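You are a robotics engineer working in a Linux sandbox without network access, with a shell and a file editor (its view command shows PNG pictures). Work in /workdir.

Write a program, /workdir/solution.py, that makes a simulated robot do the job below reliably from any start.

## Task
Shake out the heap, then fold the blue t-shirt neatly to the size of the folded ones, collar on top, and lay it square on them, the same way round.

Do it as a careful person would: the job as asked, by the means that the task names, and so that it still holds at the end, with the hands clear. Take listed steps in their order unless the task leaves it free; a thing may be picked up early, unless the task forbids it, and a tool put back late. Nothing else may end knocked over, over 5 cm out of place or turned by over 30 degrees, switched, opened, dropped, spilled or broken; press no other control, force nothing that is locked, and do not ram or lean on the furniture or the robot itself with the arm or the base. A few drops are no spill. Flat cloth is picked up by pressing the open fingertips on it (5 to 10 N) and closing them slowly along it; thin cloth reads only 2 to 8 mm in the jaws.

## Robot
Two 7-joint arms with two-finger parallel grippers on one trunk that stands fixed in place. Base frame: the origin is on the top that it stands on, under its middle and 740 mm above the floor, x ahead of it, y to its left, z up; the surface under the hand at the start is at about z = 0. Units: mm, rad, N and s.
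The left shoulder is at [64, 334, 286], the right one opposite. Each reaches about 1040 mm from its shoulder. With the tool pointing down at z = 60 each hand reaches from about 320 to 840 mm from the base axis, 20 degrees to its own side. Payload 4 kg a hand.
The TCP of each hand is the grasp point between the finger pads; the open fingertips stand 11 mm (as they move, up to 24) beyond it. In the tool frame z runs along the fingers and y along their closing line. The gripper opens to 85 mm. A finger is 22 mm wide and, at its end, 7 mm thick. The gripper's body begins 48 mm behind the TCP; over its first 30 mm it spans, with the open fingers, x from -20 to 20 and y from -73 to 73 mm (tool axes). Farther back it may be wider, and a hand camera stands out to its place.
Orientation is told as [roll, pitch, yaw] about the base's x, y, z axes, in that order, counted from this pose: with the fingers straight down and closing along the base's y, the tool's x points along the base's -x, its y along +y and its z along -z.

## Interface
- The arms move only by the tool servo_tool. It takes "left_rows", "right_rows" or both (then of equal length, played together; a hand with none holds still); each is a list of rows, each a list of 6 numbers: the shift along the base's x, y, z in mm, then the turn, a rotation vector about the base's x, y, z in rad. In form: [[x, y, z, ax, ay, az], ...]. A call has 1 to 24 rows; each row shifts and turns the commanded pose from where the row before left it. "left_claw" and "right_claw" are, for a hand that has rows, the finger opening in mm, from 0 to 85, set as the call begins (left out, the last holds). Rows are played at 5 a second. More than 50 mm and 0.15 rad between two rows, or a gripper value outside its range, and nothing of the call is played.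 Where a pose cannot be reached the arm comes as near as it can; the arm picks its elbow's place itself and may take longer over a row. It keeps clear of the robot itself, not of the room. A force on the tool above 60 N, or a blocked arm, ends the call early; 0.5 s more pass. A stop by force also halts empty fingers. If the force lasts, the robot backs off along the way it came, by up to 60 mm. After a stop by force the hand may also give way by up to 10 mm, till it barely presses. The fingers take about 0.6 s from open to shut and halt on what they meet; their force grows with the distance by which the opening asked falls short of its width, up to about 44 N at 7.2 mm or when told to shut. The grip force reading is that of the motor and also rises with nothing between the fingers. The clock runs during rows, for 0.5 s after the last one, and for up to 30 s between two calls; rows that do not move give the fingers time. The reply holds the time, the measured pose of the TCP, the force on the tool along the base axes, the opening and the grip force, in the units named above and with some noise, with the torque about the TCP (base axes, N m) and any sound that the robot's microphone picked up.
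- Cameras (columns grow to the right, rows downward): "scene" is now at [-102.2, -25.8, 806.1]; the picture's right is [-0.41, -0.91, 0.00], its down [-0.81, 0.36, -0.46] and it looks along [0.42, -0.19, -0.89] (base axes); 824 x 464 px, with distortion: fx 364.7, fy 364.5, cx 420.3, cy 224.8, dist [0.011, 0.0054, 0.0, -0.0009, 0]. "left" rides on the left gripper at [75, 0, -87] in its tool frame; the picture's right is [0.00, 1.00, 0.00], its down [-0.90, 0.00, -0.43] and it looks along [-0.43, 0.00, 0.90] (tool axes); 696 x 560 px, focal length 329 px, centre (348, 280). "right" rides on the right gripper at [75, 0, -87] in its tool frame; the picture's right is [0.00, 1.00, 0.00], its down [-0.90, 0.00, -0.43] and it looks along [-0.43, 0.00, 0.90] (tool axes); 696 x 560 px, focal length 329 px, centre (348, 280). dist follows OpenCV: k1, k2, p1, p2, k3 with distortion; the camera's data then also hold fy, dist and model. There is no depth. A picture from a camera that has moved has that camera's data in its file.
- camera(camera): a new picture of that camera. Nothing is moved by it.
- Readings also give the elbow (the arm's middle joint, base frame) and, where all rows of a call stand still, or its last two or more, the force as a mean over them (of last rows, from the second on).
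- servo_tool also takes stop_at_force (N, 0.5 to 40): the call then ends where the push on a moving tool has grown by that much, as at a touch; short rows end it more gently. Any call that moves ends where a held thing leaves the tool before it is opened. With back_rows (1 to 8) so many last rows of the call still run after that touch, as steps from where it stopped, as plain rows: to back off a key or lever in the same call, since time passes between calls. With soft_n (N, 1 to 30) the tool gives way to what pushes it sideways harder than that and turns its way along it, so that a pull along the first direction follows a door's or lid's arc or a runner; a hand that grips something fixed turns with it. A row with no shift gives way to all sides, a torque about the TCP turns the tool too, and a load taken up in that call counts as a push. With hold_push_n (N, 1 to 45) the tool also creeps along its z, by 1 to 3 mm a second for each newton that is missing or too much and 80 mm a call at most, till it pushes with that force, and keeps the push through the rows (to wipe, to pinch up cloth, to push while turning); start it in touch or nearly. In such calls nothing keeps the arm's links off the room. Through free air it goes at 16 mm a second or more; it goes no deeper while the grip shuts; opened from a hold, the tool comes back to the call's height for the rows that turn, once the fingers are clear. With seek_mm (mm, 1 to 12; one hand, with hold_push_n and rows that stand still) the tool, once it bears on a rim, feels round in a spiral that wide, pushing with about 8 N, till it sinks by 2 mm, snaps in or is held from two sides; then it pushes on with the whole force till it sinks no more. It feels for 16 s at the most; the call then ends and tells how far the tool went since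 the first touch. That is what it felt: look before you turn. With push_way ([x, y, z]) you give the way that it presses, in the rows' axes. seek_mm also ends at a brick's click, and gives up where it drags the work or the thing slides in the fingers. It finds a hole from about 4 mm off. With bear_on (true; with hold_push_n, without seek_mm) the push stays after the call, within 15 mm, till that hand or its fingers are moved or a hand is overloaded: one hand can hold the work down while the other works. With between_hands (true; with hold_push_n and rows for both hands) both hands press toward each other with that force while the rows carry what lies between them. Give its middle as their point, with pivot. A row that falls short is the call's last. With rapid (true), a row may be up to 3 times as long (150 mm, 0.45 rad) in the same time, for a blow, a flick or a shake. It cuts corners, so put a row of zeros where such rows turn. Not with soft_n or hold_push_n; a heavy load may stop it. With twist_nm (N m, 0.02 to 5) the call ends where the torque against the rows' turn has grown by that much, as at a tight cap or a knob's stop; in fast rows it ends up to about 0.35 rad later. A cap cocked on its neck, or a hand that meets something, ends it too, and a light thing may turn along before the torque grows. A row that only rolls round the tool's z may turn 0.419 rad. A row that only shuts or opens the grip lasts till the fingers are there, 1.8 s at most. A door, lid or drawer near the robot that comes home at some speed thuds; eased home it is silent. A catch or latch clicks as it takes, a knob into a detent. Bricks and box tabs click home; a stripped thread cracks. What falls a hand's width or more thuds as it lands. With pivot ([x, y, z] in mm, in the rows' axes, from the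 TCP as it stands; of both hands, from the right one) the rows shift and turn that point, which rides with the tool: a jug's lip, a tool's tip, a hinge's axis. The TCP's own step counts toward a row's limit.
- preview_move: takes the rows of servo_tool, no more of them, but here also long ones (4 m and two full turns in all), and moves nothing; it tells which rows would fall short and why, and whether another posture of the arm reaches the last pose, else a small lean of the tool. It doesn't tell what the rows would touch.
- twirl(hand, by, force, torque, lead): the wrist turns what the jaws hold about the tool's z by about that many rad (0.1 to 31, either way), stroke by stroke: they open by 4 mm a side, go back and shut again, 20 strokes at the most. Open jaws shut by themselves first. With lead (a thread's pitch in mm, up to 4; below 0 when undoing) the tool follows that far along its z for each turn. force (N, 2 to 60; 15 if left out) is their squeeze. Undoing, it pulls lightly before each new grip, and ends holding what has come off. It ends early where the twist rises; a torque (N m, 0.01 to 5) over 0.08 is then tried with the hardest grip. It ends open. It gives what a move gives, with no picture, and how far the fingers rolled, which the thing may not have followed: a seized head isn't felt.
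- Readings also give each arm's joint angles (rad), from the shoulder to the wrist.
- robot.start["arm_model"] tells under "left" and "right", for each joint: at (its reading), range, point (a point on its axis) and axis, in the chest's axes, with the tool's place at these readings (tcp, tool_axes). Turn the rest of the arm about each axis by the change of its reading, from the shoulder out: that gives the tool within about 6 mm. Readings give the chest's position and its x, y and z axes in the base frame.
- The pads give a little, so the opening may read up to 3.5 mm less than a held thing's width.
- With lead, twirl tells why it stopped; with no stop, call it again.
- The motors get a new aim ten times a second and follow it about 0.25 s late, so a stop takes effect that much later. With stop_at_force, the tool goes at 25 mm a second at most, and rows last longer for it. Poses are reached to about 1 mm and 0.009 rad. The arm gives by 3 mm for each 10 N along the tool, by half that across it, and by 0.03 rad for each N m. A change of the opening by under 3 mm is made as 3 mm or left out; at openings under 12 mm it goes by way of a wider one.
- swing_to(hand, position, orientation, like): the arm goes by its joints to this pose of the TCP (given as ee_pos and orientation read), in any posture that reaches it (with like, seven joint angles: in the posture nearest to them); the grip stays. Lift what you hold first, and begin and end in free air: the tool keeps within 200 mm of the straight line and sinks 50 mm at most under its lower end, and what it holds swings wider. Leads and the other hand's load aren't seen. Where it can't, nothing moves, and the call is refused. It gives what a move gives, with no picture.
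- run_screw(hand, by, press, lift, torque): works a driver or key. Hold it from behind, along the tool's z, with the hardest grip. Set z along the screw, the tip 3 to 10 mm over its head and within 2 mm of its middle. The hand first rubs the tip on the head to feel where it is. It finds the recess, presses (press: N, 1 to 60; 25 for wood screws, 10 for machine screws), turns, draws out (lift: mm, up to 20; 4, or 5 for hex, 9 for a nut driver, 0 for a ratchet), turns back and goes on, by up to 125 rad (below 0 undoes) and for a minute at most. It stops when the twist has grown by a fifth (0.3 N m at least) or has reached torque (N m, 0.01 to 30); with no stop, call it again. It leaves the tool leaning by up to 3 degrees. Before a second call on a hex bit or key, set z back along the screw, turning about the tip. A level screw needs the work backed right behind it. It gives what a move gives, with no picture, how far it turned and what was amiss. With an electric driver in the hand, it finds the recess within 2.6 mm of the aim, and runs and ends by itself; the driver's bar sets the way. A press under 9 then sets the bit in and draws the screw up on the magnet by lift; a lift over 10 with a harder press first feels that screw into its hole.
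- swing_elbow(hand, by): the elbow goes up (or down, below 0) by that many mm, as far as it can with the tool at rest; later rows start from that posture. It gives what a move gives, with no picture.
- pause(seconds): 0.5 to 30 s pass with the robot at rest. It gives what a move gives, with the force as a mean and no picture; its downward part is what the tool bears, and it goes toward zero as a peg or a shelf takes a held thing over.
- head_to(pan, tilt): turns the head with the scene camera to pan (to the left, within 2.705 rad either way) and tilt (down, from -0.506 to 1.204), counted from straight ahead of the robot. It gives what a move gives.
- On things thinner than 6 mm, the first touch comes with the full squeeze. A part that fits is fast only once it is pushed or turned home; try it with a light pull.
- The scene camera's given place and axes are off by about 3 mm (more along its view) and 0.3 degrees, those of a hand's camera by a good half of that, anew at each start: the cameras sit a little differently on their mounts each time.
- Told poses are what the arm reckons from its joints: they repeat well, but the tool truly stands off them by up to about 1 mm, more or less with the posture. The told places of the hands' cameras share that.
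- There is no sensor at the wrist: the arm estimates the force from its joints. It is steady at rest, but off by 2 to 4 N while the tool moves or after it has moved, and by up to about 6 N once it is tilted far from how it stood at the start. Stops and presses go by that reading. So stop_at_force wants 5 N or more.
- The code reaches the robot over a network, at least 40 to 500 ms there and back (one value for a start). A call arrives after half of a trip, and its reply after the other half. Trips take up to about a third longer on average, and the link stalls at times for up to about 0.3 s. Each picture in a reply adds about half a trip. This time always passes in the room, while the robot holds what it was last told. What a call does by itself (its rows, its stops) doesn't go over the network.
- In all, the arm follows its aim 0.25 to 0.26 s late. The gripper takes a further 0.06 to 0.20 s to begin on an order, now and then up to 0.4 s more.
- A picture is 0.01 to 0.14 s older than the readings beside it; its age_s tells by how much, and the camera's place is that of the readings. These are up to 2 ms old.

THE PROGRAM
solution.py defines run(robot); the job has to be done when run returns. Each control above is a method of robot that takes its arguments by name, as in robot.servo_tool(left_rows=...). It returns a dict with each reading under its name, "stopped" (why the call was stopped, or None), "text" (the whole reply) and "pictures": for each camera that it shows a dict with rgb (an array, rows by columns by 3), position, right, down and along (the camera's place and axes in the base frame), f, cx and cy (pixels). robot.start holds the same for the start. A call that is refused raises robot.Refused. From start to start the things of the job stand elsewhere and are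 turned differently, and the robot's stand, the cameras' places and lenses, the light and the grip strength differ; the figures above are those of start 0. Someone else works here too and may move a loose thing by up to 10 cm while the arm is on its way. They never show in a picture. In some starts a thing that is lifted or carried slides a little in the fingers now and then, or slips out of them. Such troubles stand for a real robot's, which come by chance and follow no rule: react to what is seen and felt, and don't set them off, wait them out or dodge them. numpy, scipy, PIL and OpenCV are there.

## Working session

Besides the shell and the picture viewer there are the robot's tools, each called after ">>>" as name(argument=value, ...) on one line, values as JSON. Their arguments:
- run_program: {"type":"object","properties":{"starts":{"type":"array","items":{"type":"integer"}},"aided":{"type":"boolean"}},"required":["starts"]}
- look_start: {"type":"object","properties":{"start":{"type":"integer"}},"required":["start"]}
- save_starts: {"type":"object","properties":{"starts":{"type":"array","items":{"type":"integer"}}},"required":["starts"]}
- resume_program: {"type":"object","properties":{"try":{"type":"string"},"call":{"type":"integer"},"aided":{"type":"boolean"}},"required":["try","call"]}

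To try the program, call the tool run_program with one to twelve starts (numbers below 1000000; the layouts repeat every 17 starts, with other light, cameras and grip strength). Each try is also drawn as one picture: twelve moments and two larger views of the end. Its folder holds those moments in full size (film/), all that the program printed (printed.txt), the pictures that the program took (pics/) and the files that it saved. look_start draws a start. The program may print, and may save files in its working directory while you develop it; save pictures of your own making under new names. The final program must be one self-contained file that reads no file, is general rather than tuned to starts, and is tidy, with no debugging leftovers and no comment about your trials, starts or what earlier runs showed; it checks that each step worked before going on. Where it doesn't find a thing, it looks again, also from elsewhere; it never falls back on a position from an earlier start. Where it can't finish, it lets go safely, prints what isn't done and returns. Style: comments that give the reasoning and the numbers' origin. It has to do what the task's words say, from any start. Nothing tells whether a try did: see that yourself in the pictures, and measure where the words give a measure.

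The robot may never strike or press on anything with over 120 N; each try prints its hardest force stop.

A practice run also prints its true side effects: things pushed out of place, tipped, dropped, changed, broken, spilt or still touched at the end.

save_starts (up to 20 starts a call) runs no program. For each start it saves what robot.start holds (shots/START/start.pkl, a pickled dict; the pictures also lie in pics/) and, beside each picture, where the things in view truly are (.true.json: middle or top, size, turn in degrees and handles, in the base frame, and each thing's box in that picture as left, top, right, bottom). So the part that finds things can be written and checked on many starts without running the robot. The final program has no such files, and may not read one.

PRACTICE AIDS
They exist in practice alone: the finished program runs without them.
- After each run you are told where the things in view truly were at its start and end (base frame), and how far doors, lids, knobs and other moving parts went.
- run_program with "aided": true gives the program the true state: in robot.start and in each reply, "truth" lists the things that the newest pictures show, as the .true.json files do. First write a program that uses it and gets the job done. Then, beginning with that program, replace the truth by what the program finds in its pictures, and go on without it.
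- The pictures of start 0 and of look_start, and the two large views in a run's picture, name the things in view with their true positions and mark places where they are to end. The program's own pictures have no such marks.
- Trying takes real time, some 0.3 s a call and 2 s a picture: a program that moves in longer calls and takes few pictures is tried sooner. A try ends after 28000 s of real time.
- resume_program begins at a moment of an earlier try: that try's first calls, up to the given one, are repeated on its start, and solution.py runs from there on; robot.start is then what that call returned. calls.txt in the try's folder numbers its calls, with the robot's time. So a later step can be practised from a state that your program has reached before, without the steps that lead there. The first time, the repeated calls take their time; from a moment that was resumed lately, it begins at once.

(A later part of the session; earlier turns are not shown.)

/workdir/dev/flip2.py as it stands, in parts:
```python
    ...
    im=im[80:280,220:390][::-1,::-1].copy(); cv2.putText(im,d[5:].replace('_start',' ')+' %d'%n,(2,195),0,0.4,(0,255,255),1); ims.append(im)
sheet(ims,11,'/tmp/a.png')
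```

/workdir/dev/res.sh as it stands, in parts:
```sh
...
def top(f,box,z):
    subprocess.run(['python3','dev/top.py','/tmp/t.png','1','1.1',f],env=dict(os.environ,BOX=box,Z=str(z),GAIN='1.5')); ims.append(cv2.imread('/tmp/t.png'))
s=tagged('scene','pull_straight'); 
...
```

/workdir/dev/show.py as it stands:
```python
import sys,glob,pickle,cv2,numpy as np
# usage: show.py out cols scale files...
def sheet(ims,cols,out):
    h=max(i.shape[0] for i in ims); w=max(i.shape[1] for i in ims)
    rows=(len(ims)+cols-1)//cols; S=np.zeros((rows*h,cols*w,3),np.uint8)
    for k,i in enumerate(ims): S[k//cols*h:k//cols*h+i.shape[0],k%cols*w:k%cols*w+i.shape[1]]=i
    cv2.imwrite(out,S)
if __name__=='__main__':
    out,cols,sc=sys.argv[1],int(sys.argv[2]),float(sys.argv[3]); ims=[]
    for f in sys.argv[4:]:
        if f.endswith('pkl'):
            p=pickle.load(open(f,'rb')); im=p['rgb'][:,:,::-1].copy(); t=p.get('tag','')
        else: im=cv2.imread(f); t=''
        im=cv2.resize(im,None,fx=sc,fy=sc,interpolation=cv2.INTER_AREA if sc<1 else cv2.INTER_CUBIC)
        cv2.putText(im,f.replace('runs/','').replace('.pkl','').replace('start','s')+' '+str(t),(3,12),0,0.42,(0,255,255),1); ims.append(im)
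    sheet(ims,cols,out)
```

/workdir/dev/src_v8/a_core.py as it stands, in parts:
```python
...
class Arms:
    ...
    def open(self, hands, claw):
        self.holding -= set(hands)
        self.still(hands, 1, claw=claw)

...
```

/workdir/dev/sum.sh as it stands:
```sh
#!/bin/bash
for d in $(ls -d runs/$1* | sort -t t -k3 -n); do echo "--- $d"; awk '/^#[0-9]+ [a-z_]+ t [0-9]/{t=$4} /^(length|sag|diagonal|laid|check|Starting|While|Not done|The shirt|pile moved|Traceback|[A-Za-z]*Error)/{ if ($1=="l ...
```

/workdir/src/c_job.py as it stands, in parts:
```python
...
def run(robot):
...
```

>>> run_program(starts=[71,74,75,76,77,78,79,80,81,82,83,84], aided=true)

```text
start 71: the program ran to its end; ended at 307 s after 162 calls; force stops 0; side effects: none; picture: runs/033_start71/film.png
truly, at the start (base frame, mm): blue t-shirt middle [184.0, -168.0, 36.0], its own corners (two of the hem, then the upper outer ends) [[262.0, -172.0, 2.0], [182.0, -194.0, 5.0], [182.0, -70.0, 1.0], [245.0, -240.0, 2.0]], the middle of its top edge [98.0, -115.0, 5.0], 17% lying open; lure parts board middle [100.0, -520.0, 14.0], turned 90.0 degrees; lure propeller middle [70.0, -520.0, 26.0], turned 90.0 degrees
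truly, at the end (base frame, mm): blue t-shirt middle [289.0, -160.0, 25.0], its own corners (two of the hem, then the upper outer ends) [[376.0, 0.0, 2.0], [335.0, -284.0, 1.0], [330.0, -275.0, 10.0], [244.0, -2.0, 14.0]], the middle of its top edge [238.0, -227.0, 8.0], 27% lying open; folded blue t-shirt middle [276.0, 384.0, 31.0], turned 89.0 degrees; folded blue t-shirt middle [267.0, 382.0, 10.0], turned 86.0 degrees; white bead middle [195.0, -490.0, 23.0], turned 90.0 degrees; red bead middle [195.0, -550.0, 23.0], turned 90.0 degrees
calls 162 t 306.9 real 2575

start 74: the program ran to its end; ended at 349 s after 144 calls; force stops 0; side effects: none; picture: runs/033_start74/film.png
truly, at the start (base frame, mm): blue t-shirt middle [234.0, -219.0, 36.0], its own corners (two of the hem, then the upper outer ends) [[312.0, -222.0, 2.0], [232.0, -244.0, 5.0], [232.0, -120.0, 1.0], [295.0, -290.0, 2.0]], the middle of its top edge [148.0, -165.0, 5.0], 17% lying open; white bead middle [245.0, -540.0, 23.0], turned 90.0 degrees; folded blue t-shirt middle [315.0, 194.0, 31.0], turned 74.0 degrees; lure parts board middle [150.0, -570.0, 14.0], turned 90.0 degrees; folded blue t-shirt middle [305.0, 194.0, 10.0], turned 72.0 degrees
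truly, at the end (base frame, mm): blue t-shirt middle [376.0, -121.0, 23.0], its own corners (two of the hem, then the upper outer ends) [[410.0, -317.0, 12.0], [365.0, -263.0, 66.0], [385.0, -42.0, 69.0], [334.0, -60.0, 3.0]], the middle of its top edge [403.0, -33.0, 8.0], 26% lying open; folded blue t-shirt middle [315.0, 194.0, 31.0], turned 74.0 degrees; white bead middle [245.0, -540.0, 23.0], turned 90.0 degrees; folded blue t-shirt middle [305.0, 194.0, 10.0], turned 72.0 degrees; red bead middle [245.0, -600.0, 23.0], turned 90.0 degrees; lure propeller middle [183.0, -570.0, 26.0], turned 90.0 degrees
calls 144 t 349.2 real 3010

start 75: the program ran to its end; ended at 361 s after 149 calls; force stops 0; side effects: none; picture: runs/033_start75/film.png
truly, at the start (base frame, mm): blue t-shirt middle [234.0, -218.0, 36.0], its own corners (two of the hem, then the upper outer ends) [[312.0, -222.0, 2.0], [232.0, -244.0, 5.0], [232.0, -120.0, 1.0], [295.0, -290.0, 2.0]], the middle of its top edge [148.0, -165.0, 5.0], 17% lying open; white bead middle [245.0, -540.0, 23.0], turned 90.0 degrees; red bead middle [245.0, -600.0, 23.0], turned 90.0 degrees; lure parts board middle [150.0, -570.0, 14.0], turned 90.0 degrees
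truly, at the end (base frame, mm): blue t-shirt middle [332.0, 305.0, 57.0], its own corners (two of the hem, then the upper outer ends) [[197.0, 272.0, 32.0], [272.0, 407.0, 52.0], [308.0, 333.0, 48.0], [316.0, 334.0, 71.0]], the middle of its top edge [220.0, 343.0, 42.0], 27% lying open; folded blue t-shirt middle [334.0, 308.0, 31.0], turned 79.0 degrees; folded blue t-shirt middle [324.0, 311.0, 10.0], turned 76.0 degrees; white bead middle [245.0, -540.0, 23.0], turned 90.0 degrees; red bead middle [245.0, -600.0, 23.0], turned 90.0 degrees; lure propeller middle [183.0, -570.0, 26.0], turned 90.0 degrees
calls 149 t 360.0 real 2531

start 76: the program ran to its end; ended at 244 s after 118 calls; force stops 0; side effects: none; picture: runs/033_start76/film.png
truly, at the start (base frame, mm): blue t-shirt middle [234.0, -219.0, 36.0], its own corners (two of the hem, then the upper outer ends) [[312.0, -222.0, 2.0], [232.0, -244.0, 5.0], [232.0, -120.0, 1.0], [295.0, -290.0, 2.0]], the middle of its top edge [148.0, -165.0, 5.0], 17% lying open; white bead middle [245.0, -540.0, 23.0], turned 90.0 degrees; red bead middle [245.0, -600.0, 23.0], turned 90.0 degrees; lure propeller middle [183.0, -570.0, 26.0], turned 90.0 degrees; lure parts board middle [150.0, -570.0, 14.0], turned 90.0 degrees; striped lure body middle [57.0, -540.0, 36.0], turned 90.0 degrees; wire stop middle [57.0, -600.0, 23.0], turned 90.0 degrees
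truly, at the end (base frame, mm): blue t-shirt middle [368.0, -140.0, 26.0], its own corners (two of the hem, then the upper outer ends) [[388.0, -223.0, 6.0], [358.0, -159.0, 71.0], [310.0, -41.0, 1.0], [489.0, -243.0, 1.0]], the middle of its top edge [303.0, -161.0, 3.0], 23% lying open; folded blue t-shirt middle [322.0, 318.0, 31.0], turned 102.0 degrees; folded blue t-shirt middle [311.0, 306.0, 10.0], turned 100.0 degrees; white bead middle [245.0, -540.0, 23.0], turned 90.0 degrees; red bead middle [245.0, -600.0, 23.0], turned 90.0 degrees; lure propeller middle [183.0, -570.0, 26.0], turned 90.0 degrees
calls 118 t 244.0 real 2192

start 77: the program ran to its end; ended at 363 s after 205 calls; force stops 0; side effects: none; picture: runs/033_start77/film.png
truly, at the start (base frame, mm): blue t-shirt middle [254.0, -202.0, 36.0], its own corners (two of the hem, then the upper outer ends) [[176.0, -198.0, 2.0], [256.0, -176.0, 5.0], [256.0, -300.0, 1.0], [193.0, -130.0, 2.0]], the middle of its top edge [340.0, -256.0, 5.0], 17% lying open; red bead middle [245.0, -600.0, 23.0], turned 90.0 degrees; white bead middle [245.0, -540.0, 23.0], turned 90.0 degrees; lure parts board middle [150.0, -570.0, 14.0], turned 90.0 degrees; folded blue t-shirt middle [332.0, 232.0, 31.0], turned 83.0 degrees
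truly, at the end (base frame, mm): blue t-shirt middle [364.0, -128.0, 27.0], its own corners (two of the hem, then the upper outer ends) [[429.0, -312.0, 2.0], [337.0, -288.0, 12.0], [337.0, -47.0, 40.0], [402.0, -83.0, 5.0]], the middle of its top edge [411.0, 16.0, 7.0], 23% lying open; folded blue t-shirt middle [332.0, 232.0, 31.0], turned 83.0 degrees; folded blue t-shirt middle [322.0, 235.0, 10.0], turned 80.0 degrees; white bead middle [245.0, -540.0, 23.0], turned 90.0 degrees; red bead middle [245.0, -600.0, 23.0], turned 90.0 degrees; lure propeller middle [183.0, -570.0, 26.0], turned 90.0 degrees
calls 205 t 362.5 real 2887

start 78: the program ran to its end; ended at 365 s after 200 calls; force stops 0; side effects: none; picture: runs/033_start78/film.png
truly, at the start (base frame, mm): blue t-shirt middle [181.0, -156.0, 36.0], its own corners (two of the hem, then the upper outer ends) [[176.0, -82.0, 1.0], [206.0, -128.0, 2.0], [191.0, -256.0, 1.0], [112.0, -111.0, 5.0]], the middle of its top edge [173.0, -189.0, 52.0], 17% lying open; folded blue t-shirt middle [333.0, 239.0, 31.0], turned 94.0 degrees; folded blue t-shirt middle [322.0, 232.0, 10.0], turned 91.0 degrees
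truly, at the end (base frame, mm): blue t-shirt middle [307.0, -125.0, 25.0], its own corners (two of the hem, then the upper outer ends) [[373.0, -338.0, 2.0], [282.0, -268.0, 61.0], [269.0, -51.0, 49.0], [347.0, -68.0, 4.0]], the middle of its top edge [372.0, 5.0, 2.0], 27% lying open; folded blue t-shirt middle [332.0, 241.0, 31.0], turned 94.0 degrees; folded blue t-shirt middle [322.0, 232.0, 10.0], turned 91.0 degrees; white bead middle [195.0, -490.0, 23.0], turned 90.0 degrees; red bead middle [195.0, -550.0, 23.0], turned 90.0 degrees
calls 200 t 364.8 real 2869

start 79: the program ran to its end; ended at 336 s after 176 calls; force stops 0; side effects: none; picture: runs/033_start79/film.png
truly, at the start (base frame, mm): blue t-shirt middle [254.0, -202.0, 36.0], its own corners (two of the hem, then the upper outer ends) [[176.0, -198.0, 2.0], [256.0, -176.0, 5.0], [256.0, -300.0, 1.0], [193.0, -130.0, 2.0]], the middle of its top edge [340.0, -255.0, 5.0], 17% lying open; red bead middle [245.0, -600.0, 23.0], turned 90.0 degrees; white bead middle [245.0, -540.0, 23.0], turned 90.0 degrees; lure parts board middle [150.0, -570.0, 14.0], turned 90.0 degrees; striped lure body middle [57.0, -540.0, 36.0], turned 90.0 degrees; wire stop middle [57.0, -600.0, 23.0], turned 90.0 degrees
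truly, at the end (base frame, mm): blue t-shirt middle [356.0, 304.0, 59.0], its own corners (two of the hem, then the upper outer ends) [[256.0, 268.0, 48.0], [279.0, 385.0, 49.0], [310.0, 305.0, 58.0], [288.0, 257.0, 72.0]], the middle of its top edge [234.0, 320.0, 42.0], 28% lying open; folded blue t-shirt middle [352.0, 306.0, 31.0], turned 87.0 degrees; folded blue t-shirt middle [343.0, 306.0, 10.0], turned 84.0 degrees; white bead middle [245.0, -540.0, 23.0], turned 90.0 degrees; red bead middle [245.0, -600.0, 23.0], turned 90.0 degrees; lure propeller middle [183.0, -570.0, 26.0], turned 90.0 degrees
calls 176 t 336.0 real 2592

start 80: the program ran to its end; ended at 350 s after 182 calls; force stops 0; side effects: none; picture: runs/033_start80/film.png
truly, at the start (base frame, mm): blue t-shirt middle [257.0, -215.0, 36.0], its own corners (two of the hem, then the upper outer ends) [[262.0, -288.0, 1.0], [232.0, -242.0, 2.0], [247.0, -114.0, 1.0], [326.0, -259.0, 5.0]], the middle of its top edge [265.0, -181.0, 52.0], 17% lying open; white bead middle [245.0, -540.0, 23.0], turned 90.0 degrees; red bead middle [245.0, -600.0, 23.0], turned 90.0 degrees; lure parts board middle [150.0, -570.0, 14.0], turned 90.0 degrees; striped lure body middle [57.0, -540.0, 36.0], turned 90.0 degrees
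truly, at the end (base frame, mm): blue t-shirt middle [368.0, -117.0, 29.0], its own corners (two of the hem, then the upper outer ends) [[346.0, -249.0, 42.0], [398.0, -311.0, 5.0], [373.0, -83.0, 1.0], [361.0, -56.0, 52.0]], the middle of its top edge [395.0, 1.0, 8.0], 23% lying open; folded blue t-shirt middle [348.0, 243.0, 31.0], turned 93.0 degrees; folded blue t-shirt middle [338.0, 237.0, 10.0], turned 90.0 degrees; white bead middle [245.0, -540.0, 23.0], turned 90.0 degrees; red bead middle [245.0, -600.0, 23.0], turned 90.0 degrees; lure propeller middle [183.0, -570.0, 26.0], turned 90.0 degrees
calls 182 t 350.2 real 2707

start 81: the program ran to its end; ended at 336 s after 188 calls; force stops 0; side effects: none; picture: runs/033_start81/film.png
truly, at the start (base frame, mm): blue t-shirt middle [234.0, -218.0, 36.0], its own corners (two of the hem, then the upper outer ends) [[312.0, -222.0, 2.0], [232.0, -244.0, 5.0], [232.0, -120.0, 1.0], [295.0, -290.0, 2.0]], the middle of its top edge [148.0, -165.0, 5.0], 17% lying open; white bead middle [245.0, -540.0, 23.0], turned 90.0 degrees; red bead middle [245.0, -600.0, 23.0], turned 90.0 degrees; lure parts board middle [150.0, -570.0, 14.0], turned 90.0 degrees
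truly, at the end (base frame, mm): blue t-shirt middle [362.0, -124.0, 28.0], its own corners (two of the hem, then the upper outer ends) [[349.0, -325.0, 18.0], [343.0, -240.0, 52.0], [359.0, -34.0, 44.0], [364.0, -50.0, 1.0]], the middle of its top edge [339.0, -21.0, 13.0], 25% lying open; folded blue t-shirt middle [374.0, 291.0, 31.0], turned 91.0 degrees; folded blue t-shirt middle [366.0, 287.0, 10.0], turned 89.0 degrees; white bead middle [245.0, -540.0, 23.0], turned 90.0 degrees; red bead middle [245.0, -600.0, 23.0], turned 90.0 degrees; lure propeller middle [183.0, -570.0, 26.0], turned 90.0 degrees
calls 188 t 336.4 real 2847

start 82: the program ran to its end; ended at 292 s after 127 calls; force stops 0; side effects: none; picture: runs/033_start82/film.png
truly, at the start (base frame, mm): blue t-shirt middle [231.0, -206.0, 36.0], its own corners (two of the hem, then the upper outer ends) [[226.0, -132.0, 1.0], [256.0, -178.0, 2.0], [241.0, -306.0, 1.0], [162.0, -161.0, 5.0]], the middle of its top edge [223.0, -239.0, 52.0], 17% lying open; red bead middle [245.0, -600.0, 23.0], turned 90.0 degrees; white bead middle [245.0, -540.0, 23.0], turned 90.0 degrees; lure parts board middle [150.0, -570.0, 14.0], turned 90.0 degrees; striped lure body middle [57.0, -540.0, 36.0], turned 90.0 degrees; wire stop middle [57.0, -600.0, 23.0], turned 90.0 degrees
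truly, at the end (base frame, mm): blue t-shirt middle [339.0, 269.0, 57.0], its own corners (two of the hem, then the upper outer ends) [[273.0, 272.0, 43.0], [258.0, 333.0, 45.0], [309.0, 236.0, 58.0], [274.0, 256.0, 71.0]], the middle of its top edge [207.0, 281.0, 27.0], 28% lying open; folded blue t-shirt middle [339.0, 269.0, 31.0], turned 89.0 degrees; folded blue t-shirt middle [330.0, 267.0, 10.0], turned 86.0 degrees; white bead middle [245.0, -540.0, 23.0], turned 90.0 degrees; red bead middle [245.0, -600.0, 23.0], turned 90.0 degrees; lure propeller middle [183.0, -570.0, 26.0], turned 90.0 degrees
calls 127 t 291.2 real 2161

start 83: the program ran to its end; ended at 359 s after 176 calls; force stops 0; side effects: none; picture: runs/033_start83/film.png
truly, at the start (base frame, mm): blue t-shirt middle [257.0, -214.0, 36.0], its own corners (two of the hem, then the upper outer ends) [[262.0, -288.0, 1.0], [232.0, -242.0, 2.0], [247.0, -114.0, 1.0], [326.0, -259.0, 5.0]], the middle of its top edge [265.0, -181.0, 52.0], 17% lying open; red bead middle [245.0, -600.0, 23.0], turned 90.0 degrees; white bead middle [245.0, -540.0, 23.0], turned 90.0 degrees; lure parts board middle [150.0, -570.0, 14.0], turned 90.0 degrees; striped lure body middle [57.0, -540.0, 36.0], turned 90.0 degrees; wire stop middle [57.0, -600.0, 23.0], turned 90.0 degrees; wire holder middle [90.0, -765.0, 88.0], turned 90.0 degrees
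truly, at the end (base frame, mm): blue t-shirt middle [371.0, -118.0, 27.0], its own corners (two of the hem, then the upper outer ends) [[385.0, -355.0, 9.0], [342.0, -272.0, 67.0], [349.0, -44.0, 35.0], [418.0, -72.0, 2.0]], the middle of its top edge [400.0, 32.0, 8.0], 24% lying open; folded blue t-shirt middle [320.0, 281.0, 31.0], turned 73.0 degrees; folded blue t-shirt middle [310.0, 281.0, 10.0], turned 71.0 degrees; white bead middle [245.0, -540.0, 23.0], turned 90.0 degrees; red bead middle [245.0, -600.0, 23.0], turned 90.0 degrees; lure propeller middle [183.0, -570.0, 26.0], turned 90.0 degrees
calls 176 t 359.2 real 2842

start 84: the program ran to its end; ended at 352 s after 179 calls; force stops 0; side effects: none; picture: runs/033_start84/film.png
truly, at the start (base frame, mm): blue t-shirt middle [234.0, -218.0, 36.0], its own corners (two of the hem, then the upper outer ends) [[312.0, -222.0, 2.0], [232.0, -244.0, 5.0], [232.0, -120.0, 1.0], [295.0, -290.0, 2.0]], the middle of its top edge [148.0, -165.0, 5.0], 17% lying open; white bead middle [245.0, -540.0, 23.0], turned 90.0 degrees; red bead middle [245.0, -600.0, 23.0], turned 90.0 degrees; folded blue t-shirt middle [329.0, 203.0, 31.0], turned 81.0 degrees; lure parts board middle [150.0, -570.0, 14.0], turned 90.0 degrees; folded blue t-shirt middle [319.0, 208.0, 10.0], turned 79.0 degrees
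truly, at the end (base frame, mm): blue t-shirt middle [366.0, -114.0, 27.0], its own corners (two of the hem, then the upper outer ends) [[285.0, -270.0, 3.0], [366.0, -316.0, 1.0], [369.0, -88.0, 1.0], [320.0, -45.0, 49.0]], the middle of its top edge [354.0, 50.0, 10.0], 25% lying open; folded blue t-shirt middle [329.0, 203.0, 31.0], turned 81.0 degrees; folded blue t-shirt middle [319.0, 208.0, 10.0], turned 79.0 degrees; white bead middle [245.0, -540.0, 23.0], turned 90.0 degrees; red bead middle [245.0, -600.0, 23.0], turned 90.0 degrees; lure propeller middle [183.0, -570.0, 26.0], turned 90.0 degrees
calls 179 t 352.3 real 2846
```

```bash
cd /workdir && dev/sum.sh 033
```

```text
--- runs/033_start71
L306 L483 [98.7] diagonal 2 -1 [321.4 36.4] 47 67800.0
L501 L495 [172.8] diagonal 3 1 [ 317.1 -293.2] 133 80872.0
L528 L429 L441 [276.8] diagonal 4 1 [ 369.6 -343. ] 141 75220.0
[289.9] Starting again: the shirt would not lie flat.
[306.9] Not done: the shirt is not folded on the pile.
--- runs/033_start74
L306 L501 [114.0] diagonal 0 -1 [342.6 -44.5] 41 82812.0
[133.7] Starting again: a move was stopped: stopped in row 16 (left hand): the held thing left the tool; the commanded pose is now the measured one.
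L300 L471 [243.4] diagonal 1 -1 [363.6 -18.4] 30 86548.0
s0@350,d4@49 [278.8] laid [433.6 58.7] 8.1 print 0.0 [ 3. 19. 0.] grips [([165.4, 126. ]), ([ 67.4, 464. ])]
s6@372,d-5@49 [321.0] laid [426.8 27.6] -0.3 print 9132.0 [ 9. 10. 20.] grips [([188.4, 69.4]), ([141.8, 439.9])]
s8@372,d-2@49 [330.3] Starting again: the shirt would not lie flat.
[349.2] Not done: the shirt is not folded on the pile.
--- runs/033_start75
L297 L510 [106.8] diagonal 1 -1 [242.7 -26. ] 52 101992.0
s0@350,d16@49 [137.4] laid [431.1 103.7] 2.6 print 0.0 [ 2. 21. 4.] grips [([179.1, 117.8]), ([113.3, 463.2])]
s5@372,d65@49 [175.9] laid [421.4 80.3] -1.7 print 9652.0 [ 2. 10. 0.] grips [([196. , 80.4]), ([157.8, 450.8])]
s5@372,d66@49 s2@372,d56@35 s2@372,d48@24 [223.0] laid [386.2 76.8] 4.8 print 0.0 [ 2. 6. 22.] grips [([196.7, 99.5]), ([140.9, 465.6])]
[225.0] laid [423.8 74.4] 0.6 print 0.0 [ 2. 6. 16.] grips [([196.9, 100.3]), ([136.3, 463.8])]
[354.7] check over [ 7.8 -2. 5.3 -1.2] print off [ -8.4 -28.3] 8548.0
[360.0] The shirt lies folded on the pile.
--- runs/033_start76
L303 L501 [101.9] diagonal 1 -1 [323.6 5.9] 38 96608.0
s0@350,d6@49 [130.4] laid [422.7 93.5] 7.2 print 0.0 [ 2. 20. 12.] grips [([178.3, 123.3]), ([ 86.2, 462.9])]
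s0@372,d80@49 s0@372,d82@33 s0@372,d71@16 s0@372,d69@2 [172.3] laid [369.2 58.6] 7.5 print 9256.0 [ 2. 6. 43.] grips [([189.9, 89.9]), ([138.3, 457.7])]
s0@372,d37@49 [206.4] laid [489.6 114.6] -6.6 print 0.0 [ 1. 74. 25.] grips [([138.1, 111. ]), ([132.8, 478.1])]
[227.6] Starting again: a move was stopped: stopped in row 16 (left hand): the held thing left the tool; the commanded pose is now the measured one.
[244.0] Not done: the shirt is not folded on the pile.
--- runs/033_start77
L240 L492 [93.6] diagonal 1 -1 [302.9 -38.2] 50 93076.0
s0@350,d-92@49 [118.3] laid [682.1 154.5] -16.7 print 9888.0 [116. 150. 0.] grips [([-18. , 175.6]), ([ 34.8, 522.2])]
s0@350,d-96@49 L522 L477 [185.2] diagonal 1 -1 [331.9 38.1] 39 86912.0
s2@350,d22@49 [211.1] laid [389.1 89.8] 14.2 print 0.0 [ 5. 32. 12.] grips [([194.1, 148.7]), ([ 61.2, 474.8])]
s10@372,d66@49 s11@372,d63@35 s13@372,d59@23 s12@372,d60@11 [250.7] laid [372. 55.4] 6.6 print 8296.0 [ 5. 5. 45.] grips [([197.2, 85.5]), ([141.5, 452.7])]
s0@372,d113@49 s0@372,d114@26 s0@372,d95@3 s0@372,d73@-10 [287.0] laid [454. 80.3] -3.2 print 0.0 [ 7. 39. 0.] grips [([107.6, 86.1]), ([138. , 451.2])]
s0@372,d120@49 s0@372,d88@25 s0@372,d72@7 s0@372,d70@-7 [340.4] laid [366.1 54.3] 8.5 print 8900.0 [ 4. 8. 44.] grips [([183.3, 90.3]), ([134.2, 457.7])]
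s0@372,d52@-7 [347.3] Starting again: the shirt would not lie flat.
[362.5] Not done: the shirt is not folded on the pile.
--- runs/033_start78
L432 L471 [94.6] diagonal 2 1 [ 287.8 -369.6] 129 82368.0
L447 L483 [165.8] diagonal 0 -1 [282.9 -20.6] 51 79440.0
s0@350,d-117@49 [190.7] laid [554.8 171.3] -4.2 print 9612.0 [100. 126. 0.] grips [([ 43.6, 152.1]), ([ 21.8, 506.1])]
s0@350,d-86@49 L531 L480 [264.9] diagonal 1 -1 [256.8 19.9] 53 83880.0
s0@350,d33@49 [291.0] laid [410.5 119.7] 0.9 print 0.0 [ 3. 13. 11.] grips [([175.3, 107.3]), ([121.9, 456.6])]
s19@372,d128@49 s19@379,d129@24 s17@387,d122@-1 s18@387,d109@-10 [334.2] laid [389.9 61.4] -0.4 print 8356.0 [14. 16. 25.] grips [([139.1, 44.7]), ([152.7, 433.2])]
s19@387,d63@-10 s16@394,d81@-10 s14@401,d84@-10 [348.9] Starting again: the shirt would not lie flat.
[364.8] Not done: the shirt is not folded on the pile.
--- runs/033_start79
L231 L495 [87.6] diagonal 1 -1 [321.5 -14.5] 42 95092.0
s5@350,d49@49 [112.6] laid [443. 77.5] 9.0 print 10320.0 [29. 25. 0.] grips [([155.1, 108.8]), ([ 51.6, 446.1])]
s13@372,d-17@49 [140.3] laid [404. 83.9] -0.0 print 0.0 [ 7. 22. 4.] grips [([208.1, 89.8]), ([159.4, 461.3])]
s4@372,d117@49 s3@372,d95@25 s3@372,d82@6 s4@372,d69@-9 [182.8] laid [356. 50.4] 8.5 print 8464.0 [ 2. 10. 52.] grips [([187.6, 85. ]), ([140.9, 453.2])]
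s35@372,d23@49 s13@385,d66@49 s13@385,d57@35 s16@385,d55@24 [219.9] laid [452.2 65.1] -5.0 print 0.0 [1. 4. 1.] grips [([142.1, 57.9]), ([150.4, 444.4])]
[221.7] laid [476.8 70.2] -2.8 print 0.0 [1. 4. 2.] grips [([141.8, 57.7]), ([146.5, 442.4])]
[332.8] check over [17.3 8.6 2.7 7.9] print off [ -5.7 -18.3] 8076.0
[336.0] The shirt lies folded on the pile.
--- runs/033_start80
L348 L471 [94.9] diagonal 1 1 [ 298.8 -345.7] 143 113788.0
L501 L456 [191.9] diagonal 0 -1 [313.3 5.4] 37 90464.0
s0@350,d46@49 [221.8] laid [429.9 85.9] 3.1 print 9616.0 [3. 8. 0.] grips [([177.8, 99.1]), ([110.1, 445. ])]
s17@372,d-14@49 s12@379,d-12@49 [254.2] laid [400.8 78.9] 2.1 print 0.0 [ 3. 36. 15.] grips [([208.3, 89.5]), ([144.9, 466.8])]
s0@372,d141@49 s0@372,d128@24 s0@372,d126@-1 s0@372,d111@-10 [294.0] laid [390.1 64.7] 5.8 print 6492.0 [ 6. 12. 50.] grips [([157. , 83.5]), ([128.1, 454.4])]
s13@372,d46@49 [322.1] laid [488.1 96.4] -7.9 print 0.0 [ 1. 12. 42.] grips [([138. , 81.1]), ([138.8, 455.9])]
[323.6] laid [539.9 109.7] -7.6 print 0.0 [ 2. 27. 22.] grips [([131. , 77.6]), ([131.6, 455.4])]
s27@372,d8@49 s11@382,d9@49 [334.8] Starting again: the shirt would not lie flat.
[350.2] Not done: the shirt is not folded on the pile.
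--- runs/033_start81
L279 L492 [91.2] diagonal 0 -1 [266.1 -15.6] 44 105164.0
s3@350,d45@49 [115.8] laid [423.9 85.3] 2.3 print 0.0 [2. 8. 0.] grips [([180.9, 100.3]), ([118.4, 446.5])]
s13@372,d50@49 [143.1] laid [420.6 69.3] -2.5 print 9700.0 [7. 6. 0.] grips [([191.5, 68.6]), ([159.2, 441.4])]
s3@372,d98@49 s2@372,d71@29 s1@372,d66@15 s3@372,d62@2 [185.7] laid [366.7 69.7] 7.1 print 0.0 [ 6. 16. 37.] grips [([186. , 101.1]), ([136.3, 469.7])]
[187.7] laid [428.3 67.1] 0.4 print 0.0 [ 6. 15. 35.] grips [([183.7, 99.8]), ([133.1, 467.8])]
s60@372,d103@49 s52@394,d109@28 s7@416,d115@6 s5@416,d96@-10 [228.9] laid [431.7 37.3] -3.2 print 6204.0 [10. 7. 0.] grips [([123.1, 38.1]), ([153.9, 453.4])]
s15@372,d150@49 s15@378,d142@24 s13@385,d123@-1 s12@385,d119@-10 [271.9] laid [432.8 47.2] 0.3 print 0.0 [19. 20. 0.] grips [([117.2, 55. ]), ([123.5, 441.2])]
s55@372,d142@49 s26@394,d143@24 s13@403,d143@-1 s14@403,d141@-10 [313.5] laid [458.8 39. ] -7.3 print 7892.0 [13. 12. 14.] grips [([97.5, 33.5]), ([156.5, 432.9])]
s0@403,d107@-10 [321.4] Starting again: the shirt would not lie flat.
[336.4] Not done: the shirt is not folded on the pile.
--- runs/033_start82
L270 L486 [107.7] diagonal 0 -1 [284.1 -22.8] 44 105688.0
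s0@350,d44@49 [136.2] laid [422.7 86. ] 3.6 print 9244.0 [14. 6. 0.] grips [([182.6, 103.3]), ([109.7, 448.4])]
s7@372,d-9@49 [167.1] laid [411.3 81.6] 0.3 print 0.0 [4. 7. 0.] grips [([199.9, 87.4]), ([147.5, 459.2])]
[168.8] laid [424. 82.4] -0.2 print 0.0 [4. 7. 0.] grips [([199.4, 87.3]), ([146.1, 459.6])]
[286.3] check over [-0.8 -3.5 10.9 2.8] print off [ 1.9 -32.3] 8344.0
[291.2] The shirt lies folded on the pile.
--- runs/033_start83
L348 L450 [95.8] diagonal 1 1 [ 268.3 -303. ] 136 109660.0
L501 L0 L450 [219.1] diagonal 1 -1 [356.3 52.3] 32 88100.0
s0@350,d5@49 [248.2] laid [422. 83.1] 5.8 print 8564.0 [3. 9. 2.] grips [([183.5, 105.3]), ([ 98.5, 448.2])]
s20@372,d-7@49 s12@379,d2@49 [288.2] laid [407.6 78.6] 0.7 print 0.0 [ 2. 38. 34.] grips [([206.6, 84.6]), ([152.8, 463.7])]
s0@372,d114@49 s0@372,d98@26 s0@372,d91@6 s0@372,d83@-10 [334.4] laid [389.4 79. ] 5.8 print 8044.0 [ 3. 10. 5.] grips [([159.4, 101. ]), ([131.3, 467.6])]
s0@372,d70@-10 [342.2] Starting again: the shirt would not lie flat.
[359.2] Not done: the shirt is not folded on the pile.
--- runs/033_start84
L303 L489 [95.9] diagonal 1 -1 [339.4 -32.8] 43 85012.0
[113.4] Starting again: a move was stopped: stopped in row 15 (left hand): the held thing left the tool; the commanded pose is now the measured one.
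L351 L486 [206.1] diagonal 1 -1 [298.4 -33.3] 43 88900.0
s0@350,d6@49 [234.2] laid [420.9 83.5] 7.7 print 0.0 [ 2. 19. 12.] grips [([179.7, 130.8]), ([ 85.9, 471.1])]
s0@372,d76@49 s0@372,d72@33 s0@372,d67@19 s0@372,d64@5 [280.3] laid [427. 58.4] -0.8 print 6624.0 [ 5. 13. 15.] grips [([148., 78.]), ([148.6, 450.7])]
s37@372,d32@49 s22@386,d19@49 s11@395,d27@49 [321.2] laid [491.3 56.1] -7.0 print 0.0 [ 4. 11. 38.] grips [([133.3, 61.6]), ([134.5, 459.6])]
[323.5] laid [543.5 70.6] -7.0 print 0.0 [ 4. 15. 35.] grips [([128.3, 60. ]), ([129.6, 461.5])]
s17@395,d13@49 s7@402,d16@49 [335.3] Starting again: the shirt would not lie flat.
[352.3] Not done: the shirt is not folded on the pile.
```

```bash
cd /workdir && for s in 74 84 76; do echo == $s; grep -n -B22 -A6 "held thing left" runs/033_start$s/log.txt | head -48 | cut -c1-220; done; cat dev/pick.py; cat dev/flips.py
```

```text
== 74
110-      l [466.3, 44.4, 79.3] F [0.9, 0.9, 0.1] op 2.4 37.9 [-0.1, 0.8, -0.5, 1.9, -0.6, 0.4, 1.9]
111-      r [467.5, -463.2, 38.6] F [1.4, 0.5, 0.8] op 2.4 6.1 [-0.7, 0.9, -0.1, 1.6, -0.4, 1.1, 2.5]
112-#47 servo_tool t 107.2 real 852 {'left_claw': 50} 1 
113-      l [466.4, 44.6, 79.8] F [1.01, 1.42, 0.38] op 50.4 0.1 [-0.1, 0.8, -0.5, 1.9, -0.6, 0.4, 1.9]
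114-#48 servo_tool t 109.0 real 868 {} 4 
115-      l [465.7, 45.5, 210.4] F [1.2, 1.4, 0.0] op 50.4 0.0 [-0.1, 0.5, -0.5, 1.8, -0.5, 0.7, 1.6]
116-#49 swing_to t 112.3 real 897 {'hand': 'left', 'position': [470.0, 338.21, 352.55], 'orientation': [0.0, 0.35, 1.57], 'like': [-0.5, 0.5, -0.5, 1.5, -0.3, 1.3, 1.6]} 0 
117-      l [469.7, 338.6, 353.0] F [0.4, 0.6, 0.2] op 50.4 0.0 [-0.6, 0.3, -0.5, 1.4, -0.2, 1.5, 1.7]
118-== take_sleeve @49 []
119-#50 head_to t 114.0 real 914 {'pan': -0.2, 'tilt': 1.05} 0 
120-#51 camera t None real 921 {'camera': 'scene'} 0 
121-      truth [[465.0, -487.0, 58.0], [256.0, -258.0, 11.0], [482.0, 65.0, 1.0], [229.0, -307.0, 1.0]] [330.0, -47.0, 2.0] 0.47 72.0
122-diagonal 0.9525141 -1 [342.6 -44.5] 41.72350435133517 82812.0
123-#52 servo_tool t 119.7 real 974 {'left_claw': 32} 19 
124-      l [253.5, -252.9, 28.6] F [2.3, 0.9, 3.2] op 32.4 0.1 [1.0, 1.0, -0.4, 1.3, 0.3, 0.8, 0.4]
125-#53 servo_tool t 121.3 real 990 {'hold_push_n': 6, 'push_way': [0, 0, -1]} 3 
126-      l [253.6, -253.1, 28.1] F [1.73, 0.98, 4.67] op 32.4 0.1 [1.0, 1.0, -0.4, 1.3, 0.3, 0.8, 0.4]
127-#54 servo_tool t 127.7 real 1085 {'hold_push_n': 6, 'push_way': [0, 0, -1], 'left_claw': 0} 3 
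128-      l [254.3, -253.2, 29.3] F [3.19, 0.46, 5.73] op 4.8 6.1 [1.0, 1.0, -0.4, 1.3, 0.3, 0.8, 0.4]
129-#55 servo_tool t 129.2 real 1119 {} 3 
130-      l [253.3, -252.7, 152.7] F [2.7, -0.5, -0.5] op 4.4 5.0 [1.0, 0.8, -0.5, 1.2, 0.3, 1.0, 0.4]
131-== hold_side @55 [350.0, 49.0, 400]
132:#56 servo_tool t 133.7 real 1191 {} 16 STOP stopped in row 16 (left hand): the held thing left the tool; the commanded pose is now the measured one
133-      l [400.1, 29.9, 565.8] F [1.7, 0.2, 1.2] op 0.0 30.4 [-0.2, 0.2, -0.7, 1.1, -0.5, 1.6, 1.0]
134-      r [393.5, -350.4, 517.9] F [1.6, -1.2, -2.0] op 2.4 6.0 [-0.8, 0.1, -0.1, 1.4, -0.7, 1.9, 2.0]
135:      >> stopped in row 16 (left hand): the held thing left the tool; the commanded pose is now the measured one
136:Starting again: a move was stopped: stopped in row 16 (left hand): the held thing left the tool; the commanded pose is now the measured one.
137-== put_down @56 []
138-#57 servo_tool t 135.1 real 1209 {} 2 
139-      l [400.1, 29.9, 565.7] F [1.84, 0.17, 1.11] op 0.0 30.8 [-0.2, 0.2, -0.7, 1.1, -0.5, 1.6, 1.0]
140-      r [393.6, -350.6, 517.7] F [1.56, -0.87, -2.05] op 2.4 6.0 [-0.8, 0.1, -0.1, 1.4, -0.7, 1.9, 2.0]
141-#58 servo_tool t 136.2 real 1219 {} 1 
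142-      l [400.4, 29.5, 563.9] F [2.7, 0.6, 1.1] op 0.0 30.6 [-0.2, 0.2, -0.7, 1.1, -0.5, 1.6, 1.1]
== 84
110-      l [468.8, 59.0, 79.7] F [-0.7, 2.3, -0.7] op 2.9 29.9 [-0.1, 0.8, -0.5, 1.9, -0.6, 0.4, 1.9]
111-      r [467.8, -437.8, 40.7] F [0.2, -0.9, 0.3] op 2.3 28.9 [-0.7, 0.9, -0.1, 1.7, -0.5, 1.0, 2.5]
112-#47 servo_tool t 89.9 real 678 {'left_claw': 50} 1 
113-      l [468.5, 58.9, 79.3] F [0.15, 0.64, -1.04] op 50.5 0.0 [-0.1, 0.8, -0.5, 1.9, -0.6, 0.4, 1.9]
114-#48 servo_tool t 91.4 real 693 {} 4 
115-      l [468.1, 59.1, 209.6] F [0.3, 1.8, -0.9] op 50.5 0.0 [-0.1, 0.5, -0.5, 1.8, -0.5, 0.8, 1.7]
116-#49 swing_to t 94.5 real 720 {'hand': 'left', 'position': [470.0, 338.21, 352.55], 'orientation': [0.0, 0.35, 1.57], 'like': [-0.5, 0.5, -0.5, 1.5, -0.3, 1.3, 1.6]} 0 
117-      l [470.0, 338.5, 352.6] F [0.1, -1.3, -0.4] op 50.5 0.0 [-0.6, 0.3, -0.5, 1.4, -0.2, 1.5, 1.7]
118-== take_sleeve @49 []
119-#50 head_to t 95.9 real 732 {'pan': -0.2, 'tilt': 1.05} 0 
120-#51 camera t None real 735 {'camera': 'scene'} 0 
121-      truth [[468.0, -450.0, 31.0], [241.0, -233.0, 13.0], [484.0, 87.0, 1.0], [242.0, -300.0, 1.0]] [329.0, -35.0, 2.0] 0.47 63.0
122-diagonal 1.5186251 -1 [339.4 -32.8] 43.54692554056447 85012.0
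123-#52 servo_tool t 100.8 real 781 {'left_claw': 32} 19 
124-      l [256.8, -243.5, 29.2] F [0.9, -0.2, 2.1] op 31.6 0.5 [1.0, 1.0, -0.4, 1.4, 0.3, 0.7, 0.4]
125-#53 servo_tool t 102.1 real 797 {'hold_push_n': 6, 'push_way': [0, 0, -1]} 3 
126-      l [257.0, -244.4, 28.0] F [1.09, 1.5, 5.05] op 31.6 0.8 [1.0, 1.0, -0.4, 1.4, 0.3, 0.7, 0.4]
127-#54 servo_tool t 108.2 real 877 {'hold_push_n': 6, 'push_way': [0, 0, -1], 'left_claw': 0} 3 
128-      l [258.5, -245.3, 29.1] F [0.86, 0.73, 6.06] op 6.4 10.0 [1.0, 1.0, -0.4, 1.4, 0.3, 0.7, 0.4]
129-#55 servo_tool t 109.5 real 895 {} 3 
130-      l [257.4, -242.9, 149.5] F [0.3, 0.4, 0.1] op 6.1 9.0 [1.0, 0.8, -0.4, 1.3, 0.3, 1.0, 0.4]
131-== hold_side @55 [350.0, 49.0, 400]
132:#56 servo_tool t 113.4 real 948 {} 15 STOP stopped in row 15 (left hand): the held thing left the tool; the commanded pose is now the measured one
133-      l [399.7, 30.4, 564.0] F [-0.9, 0.5, 1.2] op 0.0 24.4 [-0.2, 0.2, -0.7, 1.1, -0.5, 1.6, 1.1]
134-      r [393.8, -350.2, 518.8] F [1.8, -2.1, -0.9] op 2.3 28.6 [-0.8, 0.1, -0.1, 1.4, -0.7, 1.9, 2.0]
135:      >> stopped in row 15 (left hand): the held thing left the tool; the commanded pose is now the measured one
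136:Starting again: a move was stopped: stopped in row 15 (left hand): the held thing left the tool; the commanded pose is now the measured one.
137-== put_down @56 []
138-#57 servo_tool t 114.4 real 959 {} 2 
139-      l [399.8, 30.3, 563.9] F [-0.89, 0.36, 1.04] op 0.0 23.9 [-0.2, 0.2, -0.7, 1.1, -0.5, 1.6, 1.1]
140-      r [393.8, -350.4, 518.7] F [1.87, -1.75, -0.96] op 2.3 28.9 [-0.8, 0.1, -0.1, 1.4, -0.7, 1.9, 2.0]
141-#58 servo_tool t 116.1 real 974 {} 1 
142-      l [399.7, 30.6, 560.9] F [-0.4, 0.5, 1.4] op 0.0 24.2 [-0.2, 0.2, -0.7, 1.1, -0.5, 1.6, 1.1]
== 76
272-      l [485.5, -1.8, 77.1] F [-0.4, -6.7, 0.5] op 3.1 27.9 [0.5, 0.7, -0.1, 1.8, -0.2, 0.4, 1.2]
273-      r [483.8, -381.1, 76.7] F [4.0, 3.1, -0.3] op 3.5 6.7 [-0.6, 0.6, -0.3, 2.0, -0.3, 0.5, 2.2]
274-#104 servo_tool t 210.9 real 1912 {'left_claw': 50, 'right_claw': 50} 1 
275-      l [485.3, -1.7, 77.1] F [-1.29, -1.19, 0.52] op 49.7 0.0 [0.5, 0.7, -0.1, 1.8, -0.2, 0.4, 1.2]
276-      r [484.1, -381.2, 76.7] F [3.19, -0.03, 0.19] op 50.4 0.1 [-0.6, 0.6, -0.3, 2.0, -0.3, 0.5, 2.1]
277-#105 servo_tool t 212.6 real 1918 {} 4 
278-      l [486.1, 4.2, 206.6] F [-0.2, -0.9, -0.5] op 49.7 0.1 [0.5, 0.4, -0.1, 1.7, -0.1, 0.7, 1.1]
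279-      r [484.5, -386.0, 205.8] F [0.2, 1.1, -0.5] op 50.4 0.0 [-0.6, 0.4, -0.3, 1.8, -0.2, 0.9, 2.0]
280-== take_near_side @105 [False]
281-#106 camera t None real 1919 {'camera': 'scene'} 0 
282-      truth [[473.0, -374.0, 7.0], [271.0, -336.0, 2.0], [258.0, -75.0, 1.0], [513.0, -3.0, 7.0]] [431.0, 39.0, 3.0] 0.59 48.0
283-#107 servo_tool t 216.1 real 1930 {'left_claw': 32, 'right_claw': 32} 10 
284-      l [281.5, -33.3, 30.5] F [-2.4, 0.0, 7.7] op 31.8 0.3 [0.5, 0.7, -0.4, 2.2, -0.4, 0.1, 1.2]
285-      r [280.6, -346.4, 28.4] F [1.5, -1.4, -0.2] op 32.5 0.0 [-1.2, 0.9, -0.5, 2.3, -0.4, 0.5, 2.7]
286-#108 servo_tool t 217.4 real 1942 {'hold_push_n': 6, 'push_way': [0, 0, -1]} 3 
287-      l [281.4, -33.3, 30.8] F [-2.08, -0.23, 6.09] op 31.5 0.1 [0.5, 0.7, -0.4, 2.2, -0.4, 0.1, 1.2]
288-      r [280.4, -346.6, 26.9] F [1.56, -1.52, 5.41] op 32.5 1.2 [-1.2, 0.9, -0.5, 2.3, -0.4, 0.5, 2.7]
289-#109 servo_tool t 223.6 real 2025 {'hold_push_n': 6, 'push_way': [0, 0, -1], 'left_claw': 0, 'right_claw': 0} 3 
290-      l [282.3, -34.0, 31.5] F [-0.45, -0.44, 5.95] op 6.3 8.7 [0.5, 0.7, -0.4, 2.2, -0.4, 0.0, 1.2]
291-      r [280.4, -346.5, 27.5] F [1.99, -2.03, 5.86] op 2.8 27.8 [-1.2, 0.9, -0.5, 2.3, -0.4, 0.5, 2.7]
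292-near {'left': array([-188.9,  180.2]), 'right': array([-155.1,  465.8])}
293-== hold_side @109 [372.0, 49.0, 200]
294:#110 servo_tool t 227.6 real 2084 {} 16 STOP stopped in row 16 (left hand): the held thing left the tool; the commanded pose is now the measured one
295-      l [401.2, 52.5, 566.2] F [-2.9, -0.5, 0.4] op 0.0 19.0 [0.2, 0.1, -0.0, 1.1, -0.7, 1.7, 1.2]
296-      r [393.6, -348.9, 514.8] F [2.3, -0.7, -1.4] op 2.8 27.9 [-1.2, 0.1, -0.6, 1.4, -0.7, 1.9, 2.0]
297:      >> stopped in row 16 (left hand): the held thing left the tool; the commanded pose is now the measured one
298:Starting again: a move was stopped: stopped in row 16 (left hand): the held thing left the tool; the commanded pose is now the measured one.
299-== put_down @110 []
300-#111 servo_tool t 228.7 real 2094 {} 2 
301-      l [401.3, 52.4, 566.1] F [-3.23, -0.2, 0.72] op 0.0 22.8 [0.2, 0.1, -0.0, 1.1, -0.7, 1.7, 1.2]
302-      r [393.6, -349.1, 514.9] F [2.57, -0.64, -1.3] op 2.8 28.1 [-1.2, 0.1, -0.6, 1.4, -0.7, 1.9, 2.0]
303-#112 servo_tool t 229.7 real 2099 {} 1 
304-      l [402.1, 52.3, 565.1] F [-3.1, -0.5, 1.3] op 0.0 22.2 [0.2, 0.1, -0.0, 1.1, -0.7, 1.7, 1.2]
import sys,glob,pickle
# pick.py run tag [camera] -> files
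run,tags=sys.argv[1],sys.argv[2].split(','); cam=sys.argv[3] if len(sys.argv)>3 else 'scene'
for d in sorted(glob.glob(f'/workdir/runs/{run}*'),key=lambda d:int(d.split('start')[1])):
    for f in sorted(glob.glob(d+f'/p*_{cam}.pkl')):
        if pickle.load(open(f,'rb'))['tag'] in tags: print(f.replace('/workdir/',''))
exec(open('dev/fake.py').read())
import sys,glob,re
rows=[]
for d in sorted(sum((glob.glob('runs/'+r+'*') for r in sys.argv[1:]),[]),key=lambda d:(d[:8],int(d.split('start')[1]))):
  log=open(d+'/log.txt').read().split('\n'); P={int(f.split('/p')[-1][:3]):f for f in glob.glob(d+'/p*_scene.pkl')}
  for sf in sorted(glob.glob(d+'/s*_hold_side.st')):
    job=Job(Fake()); st=load_state(job,sf); n=int(sf.split('/s')[-1][:3])
    before=pic(P[max(k for k in P if k<=n)])
    after=[k for k in sorted(P) if k>n and pic(P[k])['tag']!='hold_side'][:1]
    if before['tag'] not in('take_near_side',) or not after: continue
    a=pic(P[after[0]])
    if a['tag']!='lay_side': continue
    g=st['aim']['left'][0][:2]; t=before['truth']; C=np.array(t['own_corners'])[:,:2]; N=np.array(t['neck'][:2])
    k=2+np.argmin(C[2:,0]); dt=np.linalg.norm(C[k]-g); dn=np.linalg.norm(N-g)
    i=[j for j,l in enumerate(log) if l.startswith('== hold_side @%d'%n)][0]
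    nxt=[l for l in log[i:] if l.startswith('laid')][0]; v=list(map(float,re.findall(r'-?\d+\.\d*',nxt)))
    t=a['truth']; C=np.array(t['own_corners'])[:,:2]; N=np.array(t['neck'][:2]); hand=np.array(a['hands']['left'][0][:2])+[4,-6.5]; hr=np.array(a['hands']['right'][0][:2])+[4,6.5]
    hem=C[np.argmin(C[:2,0])]; tip=C[5-k]
    rows.append((dt,dn,'%s %3d tip %3.0f neck %3.0f | span %3.0f ang %5.1f miss %2.0f %2.0f %2.0f u %3.0f v %3.0f | hand-neck %s neck-hem %3.0f neck-tip %3.0f open %.2f %s'%(d[5:],n,dt,dn,hand[1]-hr[1],v[2],v[4],v[5],v[6],v[7],v[8],(hand-N).round(),np.linalg.norm(N-hem),np.linalg.norm(N-tip),t['lies_open'],'F' if v[3]>1500 else 'B')))
for r in sorted(rows,key=lambda r:(r[2][:3],r[1]-r[0])): print(r[2])
```

```bash
cd /workdir && cat > dev/seq.py <<'E'
import sys,glob,pickle,cv2,numpy as np,subprocess,os
# seq.py run_startN ... : last hanging view, lay, and turned-over state for each lay
rows=[]
for r in sys.argv[1:]:
    d=glob.glob('runs/'+r+'*')[0]
    fs=sorted(glob.glob(d+'/p*_scene.pkl')); P=[pickle.load(open(f,'rb')) for f in fs]
    cols=[]
    for i,(f,p) in enumerate(zip(fs,P)):
        if p['tag']=='lay_side':
            h=P[i-1]; im=cv2.cvtColor(h['rgb'],cv2.COLOR_RGB2BGR)[40:420,230:630]
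            im=np.clip(im*(110/np.median(im)),0,255).astype(np.uint8); im=cv2.resize(im,(280,266))
            cv2.putText(im,r[-2:]+' '+f[-13:-10],(2,14),0,0.5,(0,255,255),1)
            tiles=[im]
            nxt=[k for k in range(i+1,len(P)) if P[k]['tag']=='take_near_side'][:1]
            for g in [f]+[fs[k] for k in nxt if k-i<3]:
                subprocess.run(['python3','dev/top.py','/tmp/t.png','1','2',g],env=dict(os.environ,BOX='100,620,-430,130',Z='3',GAIN='1.5')); tiles.append(cv2.resize(cv2.imread('/tmp/t.png'),(280,260)))
            if len(tiles)<3: tiles.append(np.zeros_like(tiles[1]))
            cols.append(np.vstack(tiles))
    rows.append(np.hstack(cols))
cv2.imwrite('/tmp/a.png',np.hstack(rows))
E
python3 dev/seq.py 033_start81
```

```text
(no output)
```

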